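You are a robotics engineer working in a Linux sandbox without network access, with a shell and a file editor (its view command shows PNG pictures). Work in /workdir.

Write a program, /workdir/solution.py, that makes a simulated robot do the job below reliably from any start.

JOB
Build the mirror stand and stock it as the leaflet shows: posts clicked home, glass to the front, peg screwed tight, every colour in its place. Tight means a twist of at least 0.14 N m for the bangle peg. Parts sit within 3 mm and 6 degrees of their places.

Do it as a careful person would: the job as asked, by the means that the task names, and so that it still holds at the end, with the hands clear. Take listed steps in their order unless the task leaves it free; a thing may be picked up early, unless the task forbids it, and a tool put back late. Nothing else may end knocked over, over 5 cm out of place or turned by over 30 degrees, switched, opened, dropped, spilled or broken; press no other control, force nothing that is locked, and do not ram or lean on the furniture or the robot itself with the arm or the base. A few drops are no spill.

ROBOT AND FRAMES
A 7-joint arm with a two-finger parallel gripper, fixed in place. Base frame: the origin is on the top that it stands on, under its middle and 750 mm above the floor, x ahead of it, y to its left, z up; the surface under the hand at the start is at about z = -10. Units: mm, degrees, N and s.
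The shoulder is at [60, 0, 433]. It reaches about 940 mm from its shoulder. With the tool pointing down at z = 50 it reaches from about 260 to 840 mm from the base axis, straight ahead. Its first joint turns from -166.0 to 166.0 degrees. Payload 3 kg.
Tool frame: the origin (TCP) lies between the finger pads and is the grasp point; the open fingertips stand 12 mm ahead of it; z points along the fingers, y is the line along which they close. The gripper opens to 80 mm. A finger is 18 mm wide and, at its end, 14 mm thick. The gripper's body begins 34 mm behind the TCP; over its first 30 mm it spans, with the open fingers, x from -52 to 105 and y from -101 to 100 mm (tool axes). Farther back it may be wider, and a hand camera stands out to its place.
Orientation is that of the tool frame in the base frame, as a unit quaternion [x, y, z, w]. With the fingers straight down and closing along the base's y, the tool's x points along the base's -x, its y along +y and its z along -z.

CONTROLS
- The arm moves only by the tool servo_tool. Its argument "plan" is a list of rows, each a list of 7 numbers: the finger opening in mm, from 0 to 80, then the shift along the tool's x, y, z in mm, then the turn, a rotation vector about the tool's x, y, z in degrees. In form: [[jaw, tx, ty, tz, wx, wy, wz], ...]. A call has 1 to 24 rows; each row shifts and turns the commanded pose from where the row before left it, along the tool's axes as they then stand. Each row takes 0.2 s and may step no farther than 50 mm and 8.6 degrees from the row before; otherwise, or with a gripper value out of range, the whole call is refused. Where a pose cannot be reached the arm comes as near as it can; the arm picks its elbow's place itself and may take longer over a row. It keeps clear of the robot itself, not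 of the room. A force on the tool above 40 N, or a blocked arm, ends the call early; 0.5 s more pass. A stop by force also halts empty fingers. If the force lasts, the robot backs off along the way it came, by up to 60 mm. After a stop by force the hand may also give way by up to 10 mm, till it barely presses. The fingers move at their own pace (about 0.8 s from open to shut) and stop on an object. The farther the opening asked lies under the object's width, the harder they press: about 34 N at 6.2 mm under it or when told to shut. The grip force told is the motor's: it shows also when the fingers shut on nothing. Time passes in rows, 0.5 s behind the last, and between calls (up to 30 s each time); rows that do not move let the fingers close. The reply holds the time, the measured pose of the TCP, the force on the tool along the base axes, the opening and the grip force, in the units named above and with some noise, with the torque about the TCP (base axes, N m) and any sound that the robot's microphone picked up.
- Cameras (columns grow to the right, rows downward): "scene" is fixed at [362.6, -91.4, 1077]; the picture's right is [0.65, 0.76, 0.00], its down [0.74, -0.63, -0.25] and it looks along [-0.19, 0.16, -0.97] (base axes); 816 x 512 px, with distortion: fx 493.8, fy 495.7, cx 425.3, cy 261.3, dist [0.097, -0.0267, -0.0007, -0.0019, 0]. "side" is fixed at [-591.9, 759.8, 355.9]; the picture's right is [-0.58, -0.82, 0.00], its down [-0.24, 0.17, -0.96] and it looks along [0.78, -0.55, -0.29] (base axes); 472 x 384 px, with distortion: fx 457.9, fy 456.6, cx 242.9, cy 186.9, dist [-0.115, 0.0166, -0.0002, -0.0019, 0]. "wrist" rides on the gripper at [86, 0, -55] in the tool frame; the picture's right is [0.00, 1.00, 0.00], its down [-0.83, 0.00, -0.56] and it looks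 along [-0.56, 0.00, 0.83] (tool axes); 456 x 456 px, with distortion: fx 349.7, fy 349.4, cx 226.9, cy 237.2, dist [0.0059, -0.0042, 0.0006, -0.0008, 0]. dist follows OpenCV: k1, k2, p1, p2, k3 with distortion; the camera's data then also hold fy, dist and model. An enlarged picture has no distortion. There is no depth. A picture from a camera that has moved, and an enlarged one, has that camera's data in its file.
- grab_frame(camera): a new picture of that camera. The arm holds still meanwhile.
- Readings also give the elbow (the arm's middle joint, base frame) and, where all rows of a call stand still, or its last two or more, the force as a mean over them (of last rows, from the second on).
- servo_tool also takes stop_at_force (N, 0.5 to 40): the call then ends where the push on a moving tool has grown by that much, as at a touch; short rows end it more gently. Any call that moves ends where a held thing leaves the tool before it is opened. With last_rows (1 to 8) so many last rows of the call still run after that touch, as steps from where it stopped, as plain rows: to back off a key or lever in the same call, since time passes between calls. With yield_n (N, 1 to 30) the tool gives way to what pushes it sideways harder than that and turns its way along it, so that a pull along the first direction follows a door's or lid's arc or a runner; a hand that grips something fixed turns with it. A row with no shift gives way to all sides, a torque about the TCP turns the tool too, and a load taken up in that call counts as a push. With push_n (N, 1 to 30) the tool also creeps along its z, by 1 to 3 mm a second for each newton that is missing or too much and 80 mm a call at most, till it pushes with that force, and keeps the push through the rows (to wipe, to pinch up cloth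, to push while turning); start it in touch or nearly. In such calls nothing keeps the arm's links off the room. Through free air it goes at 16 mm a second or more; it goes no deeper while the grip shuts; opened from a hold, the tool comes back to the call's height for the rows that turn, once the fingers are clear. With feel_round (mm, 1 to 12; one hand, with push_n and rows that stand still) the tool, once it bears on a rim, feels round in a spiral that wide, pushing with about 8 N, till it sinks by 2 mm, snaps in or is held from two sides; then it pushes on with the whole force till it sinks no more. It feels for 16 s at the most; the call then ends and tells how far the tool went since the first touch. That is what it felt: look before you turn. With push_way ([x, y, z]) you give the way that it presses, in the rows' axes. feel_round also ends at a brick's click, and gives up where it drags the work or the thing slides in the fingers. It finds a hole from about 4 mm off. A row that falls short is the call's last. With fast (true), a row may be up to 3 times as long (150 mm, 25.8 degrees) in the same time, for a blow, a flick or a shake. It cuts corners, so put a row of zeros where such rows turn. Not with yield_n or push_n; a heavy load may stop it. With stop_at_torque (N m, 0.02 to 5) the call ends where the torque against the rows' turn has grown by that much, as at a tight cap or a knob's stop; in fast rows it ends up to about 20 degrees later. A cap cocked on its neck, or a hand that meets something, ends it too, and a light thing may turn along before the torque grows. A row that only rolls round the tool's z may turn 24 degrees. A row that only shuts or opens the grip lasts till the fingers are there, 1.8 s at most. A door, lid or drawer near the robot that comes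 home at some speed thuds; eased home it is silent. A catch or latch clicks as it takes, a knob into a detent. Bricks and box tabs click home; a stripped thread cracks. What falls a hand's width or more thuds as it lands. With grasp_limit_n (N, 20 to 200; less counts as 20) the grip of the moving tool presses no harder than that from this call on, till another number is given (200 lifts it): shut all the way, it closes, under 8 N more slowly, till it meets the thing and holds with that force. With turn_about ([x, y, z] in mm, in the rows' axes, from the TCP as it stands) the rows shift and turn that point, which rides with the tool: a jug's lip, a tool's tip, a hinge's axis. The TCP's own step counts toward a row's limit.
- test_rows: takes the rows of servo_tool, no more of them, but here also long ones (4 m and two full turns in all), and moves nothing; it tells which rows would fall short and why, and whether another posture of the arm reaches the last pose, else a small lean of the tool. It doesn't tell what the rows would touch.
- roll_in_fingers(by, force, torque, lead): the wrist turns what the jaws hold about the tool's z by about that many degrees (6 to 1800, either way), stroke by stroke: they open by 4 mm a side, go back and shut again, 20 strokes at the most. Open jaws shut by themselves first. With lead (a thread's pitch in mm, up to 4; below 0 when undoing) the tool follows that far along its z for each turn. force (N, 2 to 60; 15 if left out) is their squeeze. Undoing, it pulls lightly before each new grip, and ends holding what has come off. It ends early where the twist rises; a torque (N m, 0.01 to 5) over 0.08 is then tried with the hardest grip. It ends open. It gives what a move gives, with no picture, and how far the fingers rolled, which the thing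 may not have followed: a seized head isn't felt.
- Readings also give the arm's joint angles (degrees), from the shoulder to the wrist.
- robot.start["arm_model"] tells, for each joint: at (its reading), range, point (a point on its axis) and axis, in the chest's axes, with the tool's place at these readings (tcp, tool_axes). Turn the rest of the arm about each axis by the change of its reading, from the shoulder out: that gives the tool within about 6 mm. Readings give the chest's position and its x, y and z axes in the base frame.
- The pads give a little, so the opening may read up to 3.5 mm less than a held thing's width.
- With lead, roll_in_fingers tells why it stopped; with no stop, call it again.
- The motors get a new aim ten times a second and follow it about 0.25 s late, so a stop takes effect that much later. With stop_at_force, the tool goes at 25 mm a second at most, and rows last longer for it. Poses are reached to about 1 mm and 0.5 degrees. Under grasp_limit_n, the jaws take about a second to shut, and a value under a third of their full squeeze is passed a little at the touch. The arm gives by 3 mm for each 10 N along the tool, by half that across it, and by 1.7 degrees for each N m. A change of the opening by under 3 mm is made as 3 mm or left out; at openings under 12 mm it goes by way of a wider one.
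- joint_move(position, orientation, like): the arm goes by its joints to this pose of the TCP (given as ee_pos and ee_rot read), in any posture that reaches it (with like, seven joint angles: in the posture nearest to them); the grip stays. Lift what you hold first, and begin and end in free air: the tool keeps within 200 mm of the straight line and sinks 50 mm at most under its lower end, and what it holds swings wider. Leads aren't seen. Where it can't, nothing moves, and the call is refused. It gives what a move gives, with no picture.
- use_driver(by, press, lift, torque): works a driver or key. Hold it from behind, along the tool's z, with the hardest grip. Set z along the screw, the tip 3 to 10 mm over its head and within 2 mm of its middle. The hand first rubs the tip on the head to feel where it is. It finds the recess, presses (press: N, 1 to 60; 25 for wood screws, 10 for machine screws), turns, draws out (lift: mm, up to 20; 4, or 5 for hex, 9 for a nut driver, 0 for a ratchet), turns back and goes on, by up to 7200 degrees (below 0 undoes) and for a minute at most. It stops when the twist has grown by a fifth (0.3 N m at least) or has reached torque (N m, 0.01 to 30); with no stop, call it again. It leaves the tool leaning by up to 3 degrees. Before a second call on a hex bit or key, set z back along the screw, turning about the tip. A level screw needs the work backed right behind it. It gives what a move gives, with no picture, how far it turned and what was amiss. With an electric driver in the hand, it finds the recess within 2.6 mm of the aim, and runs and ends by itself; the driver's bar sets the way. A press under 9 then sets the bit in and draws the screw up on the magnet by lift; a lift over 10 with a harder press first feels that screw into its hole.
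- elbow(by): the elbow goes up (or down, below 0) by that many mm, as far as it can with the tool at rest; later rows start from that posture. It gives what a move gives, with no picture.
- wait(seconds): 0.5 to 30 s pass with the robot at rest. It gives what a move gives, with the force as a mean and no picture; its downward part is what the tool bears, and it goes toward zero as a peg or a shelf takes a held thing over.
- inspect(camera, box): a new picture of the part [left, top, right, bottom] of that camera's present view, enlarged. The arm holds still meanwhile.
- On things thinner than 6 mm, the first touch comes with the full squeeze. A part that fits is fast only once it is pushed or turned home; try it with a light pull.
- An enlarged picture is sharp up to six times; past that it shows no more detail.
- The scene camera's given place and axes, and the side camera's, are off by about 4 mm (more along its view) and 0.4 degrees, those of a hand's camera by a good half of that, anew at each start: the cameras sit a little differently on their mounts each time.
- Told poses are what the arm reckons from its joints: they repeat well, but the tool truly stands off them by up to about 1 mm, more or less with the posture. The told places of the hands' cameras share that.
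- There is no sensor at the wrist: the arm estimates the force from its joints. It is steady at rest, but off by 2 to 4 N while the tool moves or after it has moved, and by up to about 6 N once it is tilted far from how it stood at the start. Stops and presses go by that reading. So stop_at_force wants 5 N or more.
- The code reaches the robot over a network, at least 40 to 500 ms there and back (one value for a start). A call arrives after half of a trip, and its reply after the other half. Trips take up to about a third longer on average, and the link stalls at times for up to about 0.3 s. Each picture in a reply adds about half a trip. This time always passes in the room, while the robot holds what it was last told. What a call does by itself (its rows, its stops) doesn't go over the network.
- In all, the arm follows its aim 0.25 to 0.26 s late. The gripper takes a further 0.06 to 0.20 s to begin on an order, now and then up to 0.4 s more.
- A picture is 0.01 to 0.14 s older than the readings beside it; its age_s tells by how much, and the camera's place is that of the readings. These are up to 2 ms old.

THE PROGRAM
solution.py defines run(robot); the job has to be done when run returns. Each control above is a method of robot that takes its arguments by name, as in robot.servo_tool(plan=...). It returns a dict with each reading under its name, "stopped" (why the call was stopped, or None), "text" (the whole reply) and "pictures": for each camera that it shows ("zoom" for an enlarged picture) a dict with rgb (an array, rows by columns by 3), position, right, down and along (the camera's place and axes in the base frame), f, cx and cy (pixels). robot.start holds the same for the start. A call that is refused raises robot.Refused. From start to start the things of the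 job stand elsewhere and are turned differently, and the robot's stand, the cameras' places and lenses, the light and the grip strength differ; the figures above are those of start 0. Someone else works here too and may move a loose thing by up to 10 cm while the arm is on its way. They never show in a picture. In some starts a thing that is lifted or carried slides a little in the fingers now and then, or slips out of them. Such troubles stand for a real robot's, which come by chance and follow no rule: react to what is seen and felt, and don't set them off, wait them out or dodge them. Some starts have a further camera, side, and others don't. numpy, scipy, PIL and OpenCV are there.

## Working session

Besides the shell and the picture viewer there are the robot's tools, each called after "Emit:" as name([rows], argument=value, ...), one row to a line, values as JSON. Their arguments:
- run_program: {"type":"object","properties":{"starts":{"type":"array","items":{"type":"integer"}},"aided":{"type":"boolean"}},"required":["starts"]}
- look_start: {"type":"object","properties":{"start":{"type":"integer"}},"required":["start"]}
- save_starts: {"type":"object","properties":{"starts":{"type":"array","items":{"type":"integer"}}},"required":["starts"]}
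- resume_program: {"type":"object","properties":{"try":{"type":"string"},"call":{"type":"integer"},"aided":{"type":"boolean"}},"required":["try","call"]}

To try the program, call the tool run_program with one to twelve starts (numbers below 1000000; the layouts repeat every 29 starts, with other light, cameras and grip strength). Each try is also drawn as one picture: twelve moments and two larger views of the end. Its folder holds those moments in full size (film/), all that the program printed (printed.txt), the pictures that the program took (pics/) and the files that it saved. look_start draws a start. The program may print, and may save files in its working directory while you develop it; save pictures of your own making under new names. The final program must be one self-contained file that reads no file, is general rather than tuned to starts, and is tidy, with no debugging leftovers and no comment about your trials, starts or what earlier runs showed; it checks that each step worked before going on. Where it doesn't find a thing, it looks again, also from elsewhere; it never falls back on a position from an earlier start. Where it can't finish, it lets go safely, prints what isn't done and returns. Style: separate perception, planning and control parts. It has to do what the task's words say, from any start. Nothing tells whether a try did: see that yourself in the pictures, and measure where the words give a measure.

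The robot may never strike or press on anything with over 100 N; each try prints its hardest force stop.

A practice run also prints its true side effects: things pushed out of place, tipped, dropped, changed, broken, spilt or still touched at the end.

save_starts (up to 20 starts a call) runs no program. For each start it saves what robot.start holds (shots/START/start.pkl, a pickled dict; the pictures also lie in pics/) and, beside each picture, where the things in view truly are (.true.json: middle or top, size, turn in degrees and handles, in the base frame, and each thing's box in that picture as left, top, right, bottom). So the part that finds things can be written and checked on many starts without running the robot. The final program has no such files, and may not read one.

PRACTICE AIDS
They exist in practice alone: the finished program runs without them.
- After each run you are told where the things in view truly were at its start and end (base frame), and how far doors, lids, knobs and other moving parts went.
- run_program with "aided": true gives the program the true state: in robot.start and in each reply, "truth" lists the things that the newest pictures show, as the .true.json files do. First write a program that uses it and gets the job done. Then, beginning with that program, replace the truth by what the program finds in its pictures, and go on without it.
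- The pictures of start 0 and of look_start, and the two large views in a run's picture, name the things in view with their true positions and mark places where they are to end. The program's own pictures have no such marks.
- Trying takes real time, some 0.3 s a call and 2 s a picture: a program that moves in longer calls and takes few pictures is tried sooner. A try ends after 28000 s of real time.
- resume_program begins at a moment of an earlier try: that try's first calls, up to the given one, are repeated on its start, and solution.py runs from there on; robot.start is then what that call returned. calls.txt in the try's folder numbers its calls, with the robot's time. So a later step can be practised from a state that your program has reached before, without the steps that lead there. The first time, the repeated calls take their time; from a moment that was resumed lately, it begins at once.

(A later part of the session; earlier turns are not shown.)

```bash
cd /workdir && cat dev/parts/60_control.py dev/parts/62_eyes.py dev/parts/70_job.py; cat dev/dev.py
```

```text
# ======================================================================= control


class Setback(Exception):
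    """A step did not work out; the job may try it again."""


class Moved(Setback):
    """A thing is not where the plan has it."""


class Arm:
    """The robot's controls in terms of poses, with its latest readings."""

    def __init__(self, robot):
        self.robot, self.reading = robot, robot.start
        self.lenses = robot.start["pictures"]
        self.jaw = 80.0
        self.calibration = Calibration()
        self.sounds = ""
        self.aim = self.told  # the commanded pose, from which the rows go on

    def call(self, control, **arguments):
        try:
            reply = getattr(self.robot, control)(**arguments)
        except self.robot.Refused as refusal:
            raise Setback(f"{control} was refused: {refusal}") from refusal
        if "ee_pos" in reply:
            self.reading = reply
        self.sounds += str(reply.get("heard", ""))
        return reply

    @property
    def told(self):
        T = pose(*self.reading["ee_pos"])
        T[:3, :3] = Rotation.from_quat(self.reading["ee_rot"]).as_matrix()
        return T

    @property
    def tool(self):
        return self.calibration.correction(self.joints) @ self.told

    @property
    def joints(self):
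        return np.array(self.reading["joint angles"], float)

    @property
    def width(self):
        return self.reading["grip_width"]

    @property
    def force(self):
        return np.array(self.reading.get("mean force", self.reading["force"]), float)

    def rows(self, poses):
        steps = [inv(a) @ b for a, b in zip(poses, poses[1:])]
        return [[float(v) for v in (self.jaw, *S[:3, 3], *rotvec(S))] for S in steps]

    def reaches(self, poses):
        """Whether the tool can be led through the poses from the present posture."""
        some = np.array(poses)[np.linspace(0, len(poses) - 1, min(len(poses), 24)).astype(int)]
        some = inv(self.calibration.correction(self.joints)) @ some
        reply = self.call("test_rows", plan=self.rows([self.aim, *some]))
        return "row" not in str(reply.get("would fall short", ""))

    def move(self, *poses, step=40.0, **options):
        """Moves the tool in straight lines; tells whether something stopped it."""
        points = [self.aim]
        for goal in inv(self.calibration.correction(self.joints)) @ np.array(poses):
            n = 1 + int(max(np.divide(apart(points[-1], goal), (step, 8.0))))
            points += [blend(points[-1], goal, k / n) for k in range(1, n + 1)]
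        for k in range(0, len(points) - 1, 24):
            part = points[k:k + 25]
            stopped = self.call("servo_tool", plan=self.rows(part), **options)["stopped"]
            self.aim = part[-1]
            if stopped:
                passed = [blend(a, b, t) for a, b in zip(part, part[1:]) for t in np.linspace(0, 1, 200 // len(part))]
                self.aim = min(passed, key=lambda T: np.hypot(*apart(T, self.told)))
            if "measured" in str(stopped) or max(np.divide(apart(self.aim, self.told), (5.0, 1.5))) > 1:
                log('offset', self.told[:3, 3] - self.aim[:3, 3], rotvec(inv(self.aim) @ self.told))
                self.aim = self.told
            self.aim = shifted(self.aim, (self.told - self.aim)[:3, 3] / 2)  # half of a miss is taken to be lasting
            if stopped:
                return True
        return False

    def nudge(self, by, **options):
        return self.move(shifted(self.calibration.correction(self.joints) @ self.aim, by), **options)

    def set_jaw(self, opening, **options):
        self.jaw = float(opening)
        self.call("servo_tool", plan=[[self.jaw, 0, 0, 0, 0, 0, 0]] * 3, **options)

    def take_posture(self, q):
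        """Goes to a posture by the joints; tells whether the robot agreed to."""
        T = arm_frames(q)[0, 7]
        try:
            reply = self.call("joint_move", position=T[:3, 3].tolist(),
                              orientation=Rotation.from_matrix(T[:3, :3]).as_quat().tolist(), like=q.tolist())
        except Setback:
            return False
        self.aim = self.told
        if reply["stopped"]:
            raise Setback("the arm was stopped on its way")
        return True

    def follow(self, path):
        """Leads the tool along a joint path."""
        tools = arm_frames(path + self.calibration.bias)[:, 7]
        marks = [0]
        for k in range(1, len(path) - 1):
            if max(np.divide(apart(tools[marks[-1]], tools[k + 1]), (44, 8))) > 1:
                marks.append(k)
        if self.move(*tools[marks[1:] + [-1]], step=48.0):
            raise Setback("the arm was stopped on its way")

    def look(self, points, margin=8.0):
        """An enlarged wrist picture of some points and a margin round them."""
        lens = self.lenses["wrist"]
        size = lens["rgb"].shape[0]
        p = apply(inv(self.tool @ self.calibration.camera), points)
        depth = np.maximum(p[:, 2:], 20)
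        uv, pad = (lens["cx"], lens["cy"]) + lens["f"] * p[:, :2] / depth, lens["f"] * margin / depth
        low, high = np.clip((uv - pad).min(0), 0, size), np.clip((uv + pad).max(0), 0, size)
        side = int(np.clip((high - low).max(), size / 5, size))
        left, top = (int(v) for v in np.clip((low + high - side) / 2, 0, size - side))
        reply = self.call("inspect", camera="wrist", box=[left, top, left + side, top + side])
        view = View(reply["pictures"]["zoom"], self.joints)
        self.calibration.place(view)
        view.blinds = finger_boxes(self.width).grown(0.5).at(view.tool) + STAND + TRUNK
        return view

    def overview(self):
        """The scene camera's whole view."""
        height, width = self.lenses["scene"]["rgb"].shape[:2]
        return View(self.call("inspect", camera="scene", box=[0, 0, width, height])["pictures"]["zoom"])


class Scout:
    """Moves the arm about in free air and keeps the world up to date with what the cameras show."""

    def __init__(self, arm, world):
        self.arm, self.world = arm, world
        self.load = Boxes()  # what the hand holds, in the tool's frame
        self.views = []

    def travel(self, q, onward=()):
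        """Brings the tool to where a posture has it, with the arm so that it can go on to the further poses."""
        arm, world = self.arm, self.world
        hand = PALM + finger_boxes(max(arm.jaw, arm.width)) + self.load
        ends = [arm_frames(q)[0, 7], *onward]
        planned = solve_joints(ends[-1][None], q)[0]
        for by_joints in (False, True):
            path = plan_path(world, arm.joints, q, hand)
            if path is None:
                keep('nopath', world=world, a=arm.joints, b=q, load=hand)
                raise Setback("there is no free way for the arm")
            tools = [*arm_frames(path[::2])[:, 7], *ends]
            if by_joints:
                for leg, swing in legs(world, path, hand):
                    if not (swing and arm.take_posture(leg[-1])):
                        arm.follow(leg)
            elif comes_through(world, arm.joints, tools, planned) and arm.reaches(tools):
                arm.follow(path)
                if comes_through(world, arm.joints, ends, planned):
                    return
        log('by joints', q, arm.joints)
        if apart(arm.told, ends[0])[0] > 8 or (onward and not arm.reaches(onward)):
            raise Setback("the arm does not reach there")

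    def look_round(self, points, distance, count, margin, slant=25.0, ignore=()):
        """Pictures of some points from several sides."""
        views = []
        for _ in range(count):
            q = plan_view(self.world, self.arm.joints, points, distance, [v.T for v in views], slant, self.load, ignore)
            if q is not None:
                self.travel(q)
                views.append(self.arm.look(points, margin))
                views[-1].blinds += self.load.at(views[-1].tool)
        if not views:
            raise Setback("there is no place to look from")
        return views

    def find_layout(self):
        """Finds board and trays in the scene camera, with the arm held up to one side and the other."""
        arm, world = self.arm, self.world
        arm.move(raised(arm.tool, max(0.0, 400 - arm.tool[2, 3])))
        table = TableMap()
        side = np.sign(arm.tool[1, 3]) or 1
        for k, heading in enumerate((95, -95, 0, -45, 45)):
            arm.take_posture(np.array([side * heading, -25, 0, 140, 0, 65, 0.0]))
            table.add(arm.overview())
            if k:
                (world.board, world.parts_tray, world.stock_tray), shown = table.layout()
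                world.room = world.board
                if shown > 0.45:
                    return
        raise Setback("the board and the trays are not to be seen")

    def measure_board(self):
        """Finds the board exactly, and calibrates the arm and its camera on it."""
        arm, world = self.arm, self.world
        points = apply(world.board, [(x, y, 0) for x in (-170, 0, 170) for y in (-75, 0, 75)])
        for distance in (300, 360):
            views = self.look_round(points, distance, 6, 25)
            fingers = [arm.look(apply(arm.tool, [(0, side * 45, 2)]), 24) for side in (-1, 1)]
            for view in fingers:
                view.blinds = Boxes()
            keep('calibration', views=views, fingers=fingers, board=world.board)
            calibration, world.board = calibrate(views, fingers, world.board)
            if calibration is not None:
                break
        else:
            raise Setback("the board does not show clearly")
        arm.calibration = calibration
        for view in views:
            calibration.place(view)
        log('board', world.board[:3, 3], yaw_of(world.board))
        world.room = world.board
        for tray in (world.parts_tray, world.stock_tray):
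            tray[2, 3] = world.table + TRAY_FLOOR
        return views

    def measure_tray(self, tray, shape):
        points = apply(tray, [(x, y, 30) for x in (-110, 0, 110) for y in (-130, 0, 130)])
        views = self.look_round(points, 400, 3, 150, 20)
        self.views += views
        guess = sweep(views, shape, spun(tray, np.arange(-12, 13, 1.5)), 66, 6)[0][1]
        tray, fit = refine(views, shape, guess, (5, 5, 0, 0, 0, 2), 8, finest=0.8)
        log('tray', fit.score, tray[:3, 3], yaw_of(tray))
        return tray

    def measure_leaflet(self):
        world = self.world
        points = apply(world.board @ LEAFLET_PLACE, [(x, -40, z) for x in (-200, 0, 200) for z in (40, 180)])
        views = self.look_round(points, 430, 2, 200, 45)
        keep('leaflet', views=views, world=world)
        self.views += views

    def survey(self):
        world = self.world
        self.find_layout()
        self.views = self.measure_board()
        self.measure_leaflet()
        world.stock_tray = self.measure_tray(world.stock_tray, STOCK_TRAY)
        world.parts_tray = self.measure_tray(world.parts_tray, PARTS_TRAY)
        self.find_parts()

    def track_board(self, part):
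        """Brings the board's pose up to date by a look at a part's seat, from elsewhere if it does not show."""
        world, boxes = self.world, part.kind.shape.boxes
        points = apply(world.seat(part).T, boxes.corners() * (1, 1, 0))
        view = self.arm.look(points, 70)
        blinds = world.loose_on_board() + (Boxes() if part.T is None else boxes.at(part.T))
        board, score = fit_board([view], world, (blinds + self.load.at(view.tool)).grown(1.0), points.mean(0))
        log('board', score, board[:3, 3] - world.board[:3, 3], yaw_of(inv(world.board) @ board))
        keep('seat', view=view, T=board, T0=world.board, blinds=blinds, shape=world.assembly())
        if score < 0.45:
            views = self.look_round(BOARD.boxes.at(world.board).corners(), 380, 2, 110)
            board, score = fit_board(views, world, blinds.grown(1.0), world.board[:3, 3], 120, 36)
            log('board again', score, board[:3, 3] - world.board[:3, 3], yaw_of(inv(world.board) @ board))
        if score > 0.4:
            world.move_board(board)

    def check(self, part, seat=None):
        """Looks at a part from where the hand is; gives its pose, or None if it is not there.

        A part that stands free may be off sideways, and one in a seat may sit too high.
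        """
        view = self.arm.look(part.kind.shape.boxes.at(part.T).corners())
        blinds = self.world.obstacles(part).grown(-0.5)
        starts, spread = disc_grid(4.5, 3), (2, 2, 0.3, 0.2, 0.2, 2)
        if seat is not None:
            starts, spread = np.outer(np.arange(0, min(seat.entry, 30) + 1, 3), UP), (0.4, 0.4, 1.5, 1, 1, 1.5)
        fits = [refine([view], part.kind.shape, shifted(part.T, by), spread, 3.0, blinds, 0.35, part.T[:3, 3])
                for by in starts]
        T, fit = max(fits, key=lambda item: item[1].score - apart(item[0], part.T)[0] / 100)
        log('check', part.name, fit.score, fit.share, T[:3, 3] - part.T[:3, 3], rotvec(T @ inv(part.T)))
        keep('check', view=view, name=part.name, T=T, T0=part.T, blinds=blinds)
        return T if fit.score > 0.48 else None


# ======================================================================= the job


class Job:
    def __init__(self, robot):
        self.arm, self.world = Arm(robot), World()
        self.scout = Scout(self.arm, self.world)
        self.fitter = Fitter(self.arm, self.world, self.scout)

    def next_move(self, parts):
        """Of a step's open parts, the first that is easy to move, else the least hard."""
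        plans = []
        for part in parts:
            if part.T is None:
                self.scout.search(part)
            plans.append((*plan_move(self.world, part, self.world.seat(part)), part))
            if plans[-1][0] < DETOUR + 1:
                break
        return min(plans, key=lambda plan: plan[0])[1:]

    def work_on(self, parts):
        take, give, seat, part = self.next_move(parts)
        if take is None:
            raise Setback(f"there is no way to move the {part.name}")
        log('==', part.name, take.cost, give.cost, 'lean', take.grasp.lean, take.grasp.T[:3, 3], 'h', give.height, take.q, give.q)
        self.fitter.pick(part, take)
        self.fitter.put(give, seat)

    def do_step(self, names):
        for _ in range(4 + 3 * len(names)):
            parts = [self.world.parts[name] for name in names if not self.world.parts[name].placed]
            if not parts:
                return
            mark(self)
            try:
                self.work_on(parts)
            except Setback as setback:
                print("Setback:", setback)
                self.recover(setback)
        raise Setback("a step does not work out")

    def recover(self, setback):
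        if self.fitter.station is not None and not isinstance(setback, Moved):
            self.world.mishaps.append(self.fitter.station.tool)
        if self.fitter.part is not None:
            self.fitter.set_down()

    def do(self):
        if self.world.board is None:
            self.scout.survey()
        for names in STEPS:
            self.do_step(names)
# ---- dev only
import pickle,time,os,sys,json
np.set_printoptions(precision=2,suppress=True,linewidth=200)
CFG=json.load(open('/workdir/dev/cfg.json'))
KEPT=[];STATE={'n':0,'truth':[]};T0=time.time()
def log(*a): print(f"[{STATE['n']}]",*[round(float(x),2) if isinstance(x,(float,np.floating)) else x for x in a])
def plain(o):
    if isinstance(o,View): return dict(_v=1,told=o.told,tool=o.tool,joints=o.joints,T=o.T,f=o.f,centre=o.centre,png=cv2.imencode('.png',o.rgb.astype(np.uint8))[1],blinds=plain(o.blinds))
    if isinstance(o,Boxes): return dict(_b=1,T=o.T,half=o.half)
    if isinstance(o,Shape): return dict(_s=1,rows=o.edges.rows,boxes=plain(o.boxes))
    if isinstance(o,World): return dict(_w=1,f={k:v for k,v in o.__dict__.items() if k!='parts'},p={n:{k:v for k,v in p.__dict__.items() if k!='kind'} for n,p in o.parts.items()})
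    if isinstance(o,(list,tuple)): return [plain(x) for x in o]
    return copy.deepcopy(o)
def keep(tag,**k):
    with open('kept.pkl','ab') as f: pickle.dump(dict(tag=tag,n=STATE['n'],truth=STATE['truth'],**{a:plain(b) for a,b in k.items()}),f)
def mark(job):
    if STATE.get('last')==STATE['n'] and not STATE.get('end'): raise KeyboardInterrupt
    STATE['last']=STATE['n']
    log('MARK',round(time.time()-T0),'s');keep('mark',world=job.world,mount=job.arm.calibration.__dict__,jaw=job.arm.jaw)
_call=Arm.call
def call(self,control,**k):
    STATE['n']+=1
    try: r=_call(self,control,**k)
    except Setback: STATE['n']-=1;log('refused',np.array(k.get('like',[])),self.joints);raise
    with open('calls.pkl','ab') as f: pickle.dump((STATE['n'],control,k,{a:b for a,b in r.items() if a not in ('pictures','text')}),f)
    if r.get('truth'):
        STATE['truth']=r['truth'];f=STATE['job'].fitter;held=f.part.name.replace('first','grooved').replace('second','grooved') if f.part else None
        if 'ee_pos' in r:
          near=sorted([t for t in r['truth'] if t['name']==held],key=lambda t:norm(np.array(t['centre'])-r['ee_pos']))
          if near and norm(np.array(near[0]['centre'])-r['ee_pos'])<110:
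            c=apply(inv(self.told),near[0]['centre']);o=STATE.get('inhand')
            if o is None or o[0]!=held: STATE['inhand']=(held,c)
            elif norm(c-o[1])>2.6: log('TRUE SLIDE',held,c-o[1]);STATE['inhand']=(held,c)
          if not held: STATE['inhand']=None
          for t in r['truth']:
            if 'post' in t['name']: continue
            o=STATE.setdefault('where',{}).get(t['name']);STATE['where'][t['name']]=None if t['name']==held else t['centre']
            if o is not None and t['name']!=held and norm(np.array(o)-t['centre'])>4: log('TRUE MOVE',t['name'],o,t['centre'],t['tilt'],'tcp',r['ee_pos'])
          if held: STATE.setdefault('where',{})[held]=None
    extra={a:b for a,b in r.items() if not a.startswith('stopped in row') and a not in ('taken','stops so far','every row is in reach') and 'joints allow' not in a and 'times; it' not in a and a not in ('stopped','text','clock','ee_pos','ee_rot','force','mean force','torque','grip_width','grip_force','joint angles','elbow','truth','pictures','chest position','chest axes')}
    if extra or (r['stopped'] and 'as much as' not in r['stopped']): log('  <',control,extra,r['stopped'] if r['stopped'] and 'as much as' not in r['stopped'] else '')
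    return r
Arm.call=call
def truth_pose(t,kind):
    c=t['centre'];lying=t['tilt']>30
    if not lying: return pose(*c,t['yaw'])@pose(z=-kind.height/2)
    y=t['yaw']-(90 if 'brush' in t['name'] else 0)
    return pose(*c,y)@turn(y=t['tilt'])@pose(z=-kind.height/2)
if CFG.get('aided'):
    def find_parts(self,only=None):
        W=self.world
        if only is None: keep('survey',views=self.views,world=W)
        self.arm.overview();tr=list(STATE['truth'])
        tr+=[t for t in SEEN.values() if not any(t['name']==u['name'] for u in tr)]
        keep('truth',all=tr)
        for t in tr:
            n=t['name']
            if 'post' in n:
                if norm(apply(inv(W.board),t['centre'])[:2])<130: continue
                n='first post' if apply(inv(W.parts_tray),t['centre'])[0]>-30 else 'second post'
            p=W.parts[n]
            if only in (None,p):
                p.T=pose(60)@pose(yaw=CFG.get('yaw',0))@pose(-60)@truth_pose(t,p.kind)
                for z in (0,6,14):
                    if t['tilt']<2 and abs(p.T[2,3]-W.table-z)<2.9: log(n,'dz',p.T[2,3]-W.table-z);p.T[2,3]=W.table+z
    SEEN={}
    _look=Arm.look
    def look(self,*a):
        v=_look(self,*a);SEEN.update({(t['name'],str(t['centre']) if 'post' in t['name'] else ''):t for t in STATE['truth']});return v
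    Arm.look=look
    Scout.find_parts=find_parts;Scout.search=find_parts
if 'run' in globals(): _run=run
else: _run=lambda robot: Job(robot).do()
_rec=Job.recover
def rec(self,s):
    _rec(self,s);STATE['sb']=STATE.get('sb',0)+(not isinstance(s,Moved))
    if STATE['sb']>=CFG.get('setbacks',4): raise KeyboardInterrupt
Job.recover=rec
_init=Job.__init__
def init(self,robot):
    _init(self,robot);STATE['job']=self
    if CFG.get('resume'):
        path,n=CFG['resume'];STATE['n']=n
        f=open(f'/workdir/runs/{path}/kept.pkl','rb')
        while True:
            d=pickle.load(f)
            if d['tag']=='mark' and d['n']==n: break
        self.world.__dict__.update(d['world']['f'])
        for k,v in d['world']['p'].items(): self.world.parts[k].__dict__.update(v)
        for p in self.world.parts.values():
            if p.placed: p.T=self.world.seat(p).T
        self.arm.calibration.__dict__,self.arm.jaw=d['mount'],d['jaw']
        import glob
        self.arm.lenses={c:json.load(open(f'/workdir/runs/{CFG.get("first",path)}/pics/000_{c}.json'))|{'rgb':cv2.imread(f'/workdir/runs/{CFG.get("first",path)}/pics/000_{c}.png')} for c in ('wrist','scene')}
        Scout.survey=lambda self:None
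Job.__init__=init
def run(robot):
    try: _run(robot)
    except (Setback,KeyboardInterrupt) as e: print('ENDED',e)
    STATE['end']=1
    job=STATE['job'];mark(job)
    if job.world.board is not None: np.save('board.npy',job.world.board)
    print(' '*2600);print('open:',[n for n,p in job.world.parts.items() if not p.placed],round(time.time()-T0),'s')
```

```bash
cd /workdir && cat dev/parts/64_hand.py dev/parts/50_plan.py
```

```text
TIGHT, SCREW_TWIST = 0.14, 0.33  # N m
PUSH, SCREW_GRIP = 12.0, 26.0  # N


class Fitter:
    """Takes parts and fits them into their seats."""

    def __init__(self, arm, world, scout):
        self.arm, self.world, self.scout = arm, world, scout
        self.part = self.grasp = None  # the part in the hand and how it is held
        self.origin = None  # the seat that it was taken from
        self.station = None  # where the hand was last sent

    def hold(self, part, grasp):
        self.part, self.grasp = part, grasp
        self.scout.load = Boxes() if part is None else part.kind.shape.boxes.at(inv(grasp.T))

    def travel_to(self, tool, station):
        self.station = station
        q = solve_joints(tool[None], station.q)[0]
        if np.isnan(q).any():
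            raise Setback("the arm does not reach there")
        self.scout.travel(q, [blend(tool, station.tool, t) for t in (0.33, 0.67, 1)])

    def check_grip(self):
        if self.arm.width < min(self.grasp.width - 3, 6):
            name = self.part.name
            self.hold(None, None)
            raise Setback(f"the {name} has slipped out of the hand")

    def pick(self, part, take):
        arm = self.arm
        self.travel_to(take.clear, take)
        arm.set_jaw(take.opening)
        planned, part.T = part.T, self.scout.check(part)
        if part.T is None:
            raise Moved(f"the {part.name} is not where it was")
        goal = part.kind.aligned(part.T, planned) @ take.grasp.T
        if max(np.divide(apart(goal, take.tool), (3, 4))) > 1:
            raise Moved(f"the {part.name} has shifted")
        arm.move(shifted(goal, take.clear[:3, 3] - take.tool[:3, 3]))
        arm.move(blend(goal, arm.tool, 0.3), step=5, stop_at_force=9)
        blocked = arm.move(goal, step=3, stop_at_force=9) and apart(arm.tool, goal)[0] > 2
        log('at grasp', blocked, (inv(goal) @ arm.tool)[:3, 3], rotvec(inv(goal) @ arm.tool))
        if not blocked:
            arm.set_jaw(0)
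            log('grip', arm.width, take.grasp.width, arm.reading['grip_force'], arm.force)
        if blocked or not -4.5 < arm.width - take.grasp.width < 3:
            arm.set_jaw(take.opening)
            arm.move(take.clear, step=12)
            part.T = None
            raise Setback(f"the fingers did not get hold of the {part.name}")
        miss = inv(goal) @ arm.tool  # the closing fingers put right what is missed across them
        self.hold(part, Grasp(take.grasp.T @ twist([miss[0, 3], 0, miss[2, 3], 0, rotvec(miss)[1], 0]), take.grasp.width))
        self.origin, part.T = present_seat(part, part.T), None
        arm.nudge((self.origin.entry + HOVER) * UP, step=10)
        self.check_grip()

    def look_at_held(self):
        kind, held = self.part.kind, inv(self.grasp.T)
        view = self.arm.look(kind.shape.boxes.at(self.arm.tool @ held).corners(), 14)
        held, score = fit_in_hand(view, kind, held)
        log('held', score, (held @ self.grasp.T)[:3, 3], rotvec(held @ self.grasp.T))
        keep('held', view=view, name=self.part.name, T=held, T0=inv(self.grasp.T))
        if score > 0.3:
            self.hold(self.part, Grasp(inv(held), self.grasp.width))

    def bring(self, give, seat):
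        """Carries the held part over a seat and looks at both; gives the station and the tool's goal as they then are."""
        world, part = self.world, self.part
        for _ in range(4):
            self.travel_to(raised(give.tool, seat.entry + HOVER - give.height), give)
            self.check_grip()
            if seat.final:
                self.scout.track_board(part)
                seat = world.seat(part)
            self.look_at_held()
            goal = part.kind.aligned(seat.T, give.tool @ inv(self.grasp.T)) @ self.grasp.T
            if max(np.divide(apart(raised(goal, seat.entry + HOVER), self.arm.tool), (4, 2.5))) < 1:
                return give, goal
            give = plan_release(world, part, self.grasp, seat)
            if give is None:
                break
        raise Setback(f"the {part.name} cannot be put there as it is held")

    def sink(self, goal, height, step):
        """Pushes down toward a height over the goal for as long as the part gives; tells how high it ends."""
        before, above = np.inf, (self.arm.tool - goal)[2, 3]
        while above > height + 1 and above < before - 0.5:
            stopped = self.arm.nudge((height - above) * UP, step=step, stop_at_force=PUSH)
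            before, above = above, (self.arm.tool - goal)[2, 3]
            log('sink', stopped, self.arm.tool[:3, 3] - goal[:3, 3], self.arm.force)
        return above

    def insert(self, goal, seat, height):
        """Brings the held part into its seat, trying round the aim where it lands on the rim."""
        arm, foot = self.arm, inv(self.grasp.T)[:3, 3]
        ring = [pose(yaw=a)[:3, 0] * r for r in (1.3, 2.6) for a in (0, 180, 60, 240, 120, 300)]
        for offset in [np.zeros(3)] + ring:
            arm.move(raised(goal, seat.entry + 8) @ pose(yaw=-0.8 * np.sign(yaw_of(inv(goal) @ arm.tool))))
            arm.move(raised(goal, seat.entry + 6))
            lean = (goal - arm.tool)[:3, :3] @ foot * (1, 1, 0)
            arm.move(shifted(goal, offset + lean + (seat.entry + 3) * UP))
            log('above', arm.tool[:3, 3] - goal[:3, 3] - lean, rotvec(arm.tool @ inv(goal)), arm.force)
            inside = max(height, seat.entry - 7)
            if self.sink(goal, inside, 1.3) < max(inside + 1.5, seat.entry - 4):
                return self.sink(goal, max(height, min(inside, 3)), 2.5)
        raise Setback(f"the {self.part.name} does not go into its place")

    def press(self, force):
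        self.arm.nudge(-UP * (7 + 0.35 * force), step=0.8, stop_at_force=max(5.0, force - max(0, self.arm.force[2] - 2)))

    def put(self, give, seat):
        arm, world, scout, part = self.arm, self.world, self.scout, self.part
        give, goal = self.bring(give, seat)
        arm.sounds = ""
        self.insert(goal, seat, give.height)
        if not give.height:
            self.press(seat.press)
            if part.kind is POST and seat.final and not arm.sounds:
                self.press(seat.press + 6)
            log('pressed', arm.tool[:3, 3] - goal[:3, 3], arm.force, arm.sounds)
        self.check_grip()
        if seat.threaded:
            self.screw()
        arm.set_jaw(give.opening, grasp_limit_n=200)
        part.T = goal @ inv(self.grasp.T)
        self.hold(None, None)
        arm.nudge(give.clear[:3, 3] - give.tool[:3, 3], step=12)
        if seat.final:
            self.confirm(part)

    def confirm(self, part):
        """Looks whether a part sits in its place, and presses it home if it stands too high."""
        arm, world = self.arm, self.world
        self.scout.track_board(part)
        seat = world.seat(part)
        part.T = seat.T
        part.T = self.scout.check(part, None if part.kind is BANGLE else seat)
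        if part.T is None:
            raise Setback(f"the {part.name} is not in its place")
        off, angle = part.kind.misfit(part.T, seat.T)
        part.placed = seat.threaded or (off < (2.3 if part.kind is BANGLE else 3) and angle < 4)
        log('placed', part.name, part.placed, off, angle)
        poke = None if part.placed or part.kind is BANGLE else plan_poke(world, part)
        if poke is not None:
            arm.set_jaw(0)
            self.travel_to(poke.clear, poke)
            arm.move(raised(poke.tool, 5), step=4, stop_at_force=PUSH)
            top = seat.T[2, 3] + part.kind.height
            home = raised(poke.tool, top - finger_boxes(0).at(poke.tool).corners()[:, 2].min())
            part.placed = abs(self.sink(home, -6, 1.0)) < 2.3
            arm.move(poke.clear, step=12)
        if part.placed:
            part.T = seat.T

    def set_down(self):
        """Gets the hand empty: the part goes back to where it was, or to another free place."""
        world, part = self.world, self.part
        for seat in [self.origin] + resting_places(world, part, self.origin.T):
            give = plan_release(world, part, self.grasp, seat)
            try:
                if give is not None:
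                    self.put(give, seat)
            except Setback as setback:
                print("Setback:", setback)
            if self.part is None:
                return
        self.arm.nudge(UP * (world.table - self.arm.tool[2, 3]), step=3, stop_at_force=8)
        self.arm.set_jaw(min(80, self.arm.width + 12), grasp_limit_n=200)
        self.hold(None, None)
        self.arm.nudge(UP * BACK, step=12)

    def screw(self):
        """Turns the peg stroke by stroke till the twist, as it falls away when the fingers open, is enough."""
        arm = self.arm
        start, turned = arm.tool, 0.0
        low, high = roll_range(start, arm.joints, self.world.obstacles())
        log('range', low, high)
        while turned < 360 * (STUD_TURNS + 3) and high > low:
            begin = yaw_of(inv(start) @ arm.tool)
            end = start @ pose(z=STUD_PITCH * min((turned + high - begin) / 360, STUD_TURNS), yaw=high)
            if arm.move(end, stop_at_torque=SCREW_TWIST, grasp_limit_n=SCREW_GRIP):
                arm.move(arm.tool @ pose(yaw=1.5))
            turned += yaw_of(inv(start) @ arm.tool) - begin
            twisting = arm.reading["torque"][2]
            arm.set_jaw(52)
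            log('stroke', turned, twisting, twisting - arm.reading["torque"][2], arm.tool[:3, 3] - start[:3, 3])
            if twisting - arm.reading["torque"][2] > 1.5 * TIGHT:
                return
            arm.move(end @ pose(yaw=low - high))
            arm.set_jaw(0)
        raise Setback("the bangle peg does not get tight")


# ====================================================================== planning

SHOULDER = np.array([60.0, 0.0, 433.0])
ARM_LINKS = ((0, 0, 0), (0, -90, 0), (0, 90, 316), (82.5, 90, 0), (-82.5, -90, 384), (0, 90, 0), (88, 90, 0))
JOINT_SIGN = np.array([1, 1, 1, -1, 1, -1, 1.0])
JOINT_ZERO = np.array([0, 0, 0, 0, 0, 180, 0.0])
JOINT_RANGE = np.array([(-164, 164), (-99, 99), (-164, 164), (6, 174), (-164, 164), (-33, 179), (-209, 119.0)])
STRAIGHT_ELBOW = 27.0
ARM_BALLS = np.array([  # link, place on it, radius
    (1, 0, -150, 0, 62), (1, 0, 0, 70, 60), (0, 0, -70, 0, 60), (2, 0, 0, -80, 60), (2, 82, 55, 0, 56),
    (3, 0, 0, 55, 56), (3, -82, 80, 0, 58), (4, 0, 0, -220, 58), (4, 0, 50, -170, 45), (4, 0, 85, -110, 35),
    (4, 0, 90, -55, 38), (4, 0, 82, 0, 50), (4, 0, 35, 0, 50), (4, 0, -8, 0, 52), (5, 45, 0, 0, 48),
    (5, 88, 40, 0, 50), (5, 88, -15, 0, 50)], float)
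FOREARM = slice(7, None)


def arm_frames(q):
    """The frames of the seven links and of the tool, for rows of joint angles."""
    angle = np.radians(np.atleast_2d(q) * JOINT_SIGN + JOINT_ZERO)
    T, frames = pose(*SHOULDER), []
    spin = np.tile(np.eye(4), (len(angle), 1, 1))
    for (a, alpha, d), c, s in zip(ARM_LINKS, np.cos(angle).T, np.sin(angle).T):
        spin[:, 0, 0], spin[:, 0, 1], spin[:, 1, 0], spin[:, 1, 1], spin[:, 2, 3] = c, -s, s, c, d
        T = T @ (pose(a) @ turn(x=alpha)) @ spin
        frames.append(T)
    return np.stack(frames + [T @ pose(0, 0, 207, 180)], 1)


def solve_joints(targets, seeds, steps=14):
    """Joint angles near the seeds that reach the tool poses; NaN where none are found."""
    q = np.array(np.broadcast_to(seeds, (len(targets), 7)), float)
    lost = np.isnan(q).any(1)
    q[lost] = JOINT_RANGE.mean(1)
    low, high = JOINT_RANGE[:, 0] + 0.5, JOINT_RANGE[:, 1] - 0.5
    low[3] = STRAIGHT_ELBOW + 8
    free = np.ones_like(q)
    for _ in range(steps):
        F = arm_frames(q)
        twist_left = Rotation.from_matrix(targets[:, :3, :3] @ F[:, 7, :3, :3].transpose(0, 2, 1)).as_rotvec()
        error = np.hstack([targets[:, :3, 3] - F[:, 7, :3, 3], 250 * twist_left])
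        if norm(error).max() < 0.1:
            break
        axes = F[:, :7, :3, 2] * JOINT_SIGN[:, None]
        Jt = np.concatenate([np.cross(axes, F[:, 7:, :3, 3] - F[:, :7, :3, 3]), 250 * axes], 2)
        W = Jt * free[..., None]
        dq = np.degrees(W @ np.linalg.solve(Jt.transpose(0, 2, 1) @ W + 60 * np.eye(6), error[..., None]))[..., 0]
        wanted = q + dq / np.maximum(abs(dq).max(1, keepdims=True) / 25, 1)
        q = np.clip(wanted, low, high)
        free = np.where(q == wanted, 1.0, 0.01)
    q[lost | (norm(error) > 0.5)] = np.nan
    return q


def all_postures(targets):
    """Postures for each tool pose, found by putting the wrist at many places round the tool's axis."""
    z = targets[:, None, :3, 2]
    back = SHOULDER - targets[:, None, :3, 3] + 207 * z
    outward = -unit(back - z * (back * z).sum(2, keepdims=True))
    angle = np.radians(np.tile(np.arange(-120, 121, 5.0), 2))[:, None]
    x6 = outward * np.cos(angle) + np.cross(z, outward) * np.sin(angle)
    R6 = np.stack(np.broadcast_arrays(x6, -z, np.cross(z, x6)), 3)
    vx, vy, vz = np.moveaxis(((back + 88 * x6)[:, :, None] @ R6)[:, :, 0], 2, 0)  # the shoulder, from the wrist
    x7 = (-targets[:, None, None, :3, 0] @ R6)[:, :, 0]
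    upper, fore = np.hypot(316, 82.5), np.hypot(384, 82.5)
    with np.errstate(invalid="ignore"):
        bend = np.arccos((vx ** 2 + vy ** 2 + vz ** 2 - upper ** 2 - fore ** 2) / (2 * upper * fore))
        q4 = -bend - np.arctan2(82.5, 316) - np.arctan2(82.5, 384)
        along = -384 - 316 * np.cos(q4) + 82.5 * np.sin(q4)
        q6 = np.arctan2(vx, vy) + np.repeat((1, -1), len(angle) // 2) * np.arccos(along / np.hypot(vx, vy))
    q5 = np.arctan2(vz, vx * np.cos(q6) - vy * np.sin(q6))
    wrist = Rotation.from_euler("YZY", np.nan_to_num(np.stack([-q4, q5, -q6], 2)).reshape(-1, 3)).as_matrix()
    R3 = R6 @ (wrist @ turn(x=90)[:3, :3]).transpose(0, 2, 1).reshape(R6.shape)
    q = np.concatenate([np.stack([np.arctan2(s * R3[..., 1, 2], s * R3[..., 0, 2]),
                                  s * np.arccos(np.clip(R3[..., 2, 2], -1, 1)),
                                  np.arctan2(s * R3[..., 2, 1], -s * R3[..., 2, 0]),
                                  q4, q5, q6, np.arctan2(x7[..., 2], x7[..., 0])], 2) for s in (1, -1)], 1)
    middle = JOINT_RANGE.mean(1)
    return middle + wrap((np.degrees(q) - JOINT_ZERO) * JOINT_SIGN - middle)


def posture_cost(q):
    """Grows as joints near their ends, the arm stretches or the elbow swings out."""
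    room = np.minimum(q - JOINT_RANGE[:, 0], JOINT_RANGE[:, 1] - q)
    cost = (ramp(room, np.array([25, 20, 25, 8, 25, 20, 30]), 0) ** 2).sum(-1) * 2.5
    cost += 3 * ramp(q[..., 3] - STRAIGHT_ELBOW, 40, 5) ** 2 + (q[..., 2] / 90) ** 2 + (q[..., 4] / 150) ** 2
    return np.where((room > (3, 3, 3, 0.4, 3, 3, 5)).all(-1), cost, np.inf)


def arm_clearance(q, obstacles):
    """The least gap of the arm's links to the obstacles; gaps within the robot, which it minds itself, count fourfold."""
    q = np.atleast_2d(q)
    F = arm_frames(np.nan_to_num(q))
    links = F[:, ARM_BALLS[:, 0].astype(int)]
    balls = (links[..., :3, :3] @ ARM_BALLS[:, 1:4, None])[..., 0] + links[..., :3, 3]

    def gap(boxes, which):
        return (boxes.distance(balls[:, which].reshape(-1, 3)).reshape(len(q), -1) - ARM_BALLS[which, 4]).min(1)

    folded = norm(balls[:, :3, None] - balls[:, None, FOREARM]) - ARM_BALLS[:3, 4:] - ARM_BALLS[FOREARM, 4] - 18
    own = np.min([gap(STAND, slice(None)), gap(TRUNK, FOREARM), folded.min((1, 2)),
                  box_clearance(PALM, F[:, 7], STAND + TRUNK, 15.0)], 0)
    least = np.minimum(4 * own, gap(obstacles, FOREARM))
    return np.where(np.isnan(q).any(1), -1.0, least)


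def postures(targets, obstacles, least_gap=6.0):
    """The best posture for each tool pose, and its cost (infinite where there is none)."""
    options = all_postures(np.asarray(targets).reshape(-1, 4, 4))
    plain = posture_cost(options)
    order = plain.argsort(1)
    rows = np.arange(len(options))
    best, cost = np.full((len(rows), 7), np.nan), np.full(len(rows), np.inf)
    for rank in (0, 1, 2, 3, 5, 7, 10, 14, 19):
        k = np.flatnonzero(plain[rows, order[:, rank]] + 0.1 < cost)
        if not len(k):
            break
        q = options[k, order[k, rank]]
        gap = arm_clearance(q, obstacles)
        trial = np.where(gap > least_gap, plain[k, order[k, rank]] + 2 * ramp(gap, 45, least_gap) ** 2, np.inf)
        better = trial < cost[k]
        best[k[better]], cost[k[better]] = q[better], trial[better]
    return best, cost
```

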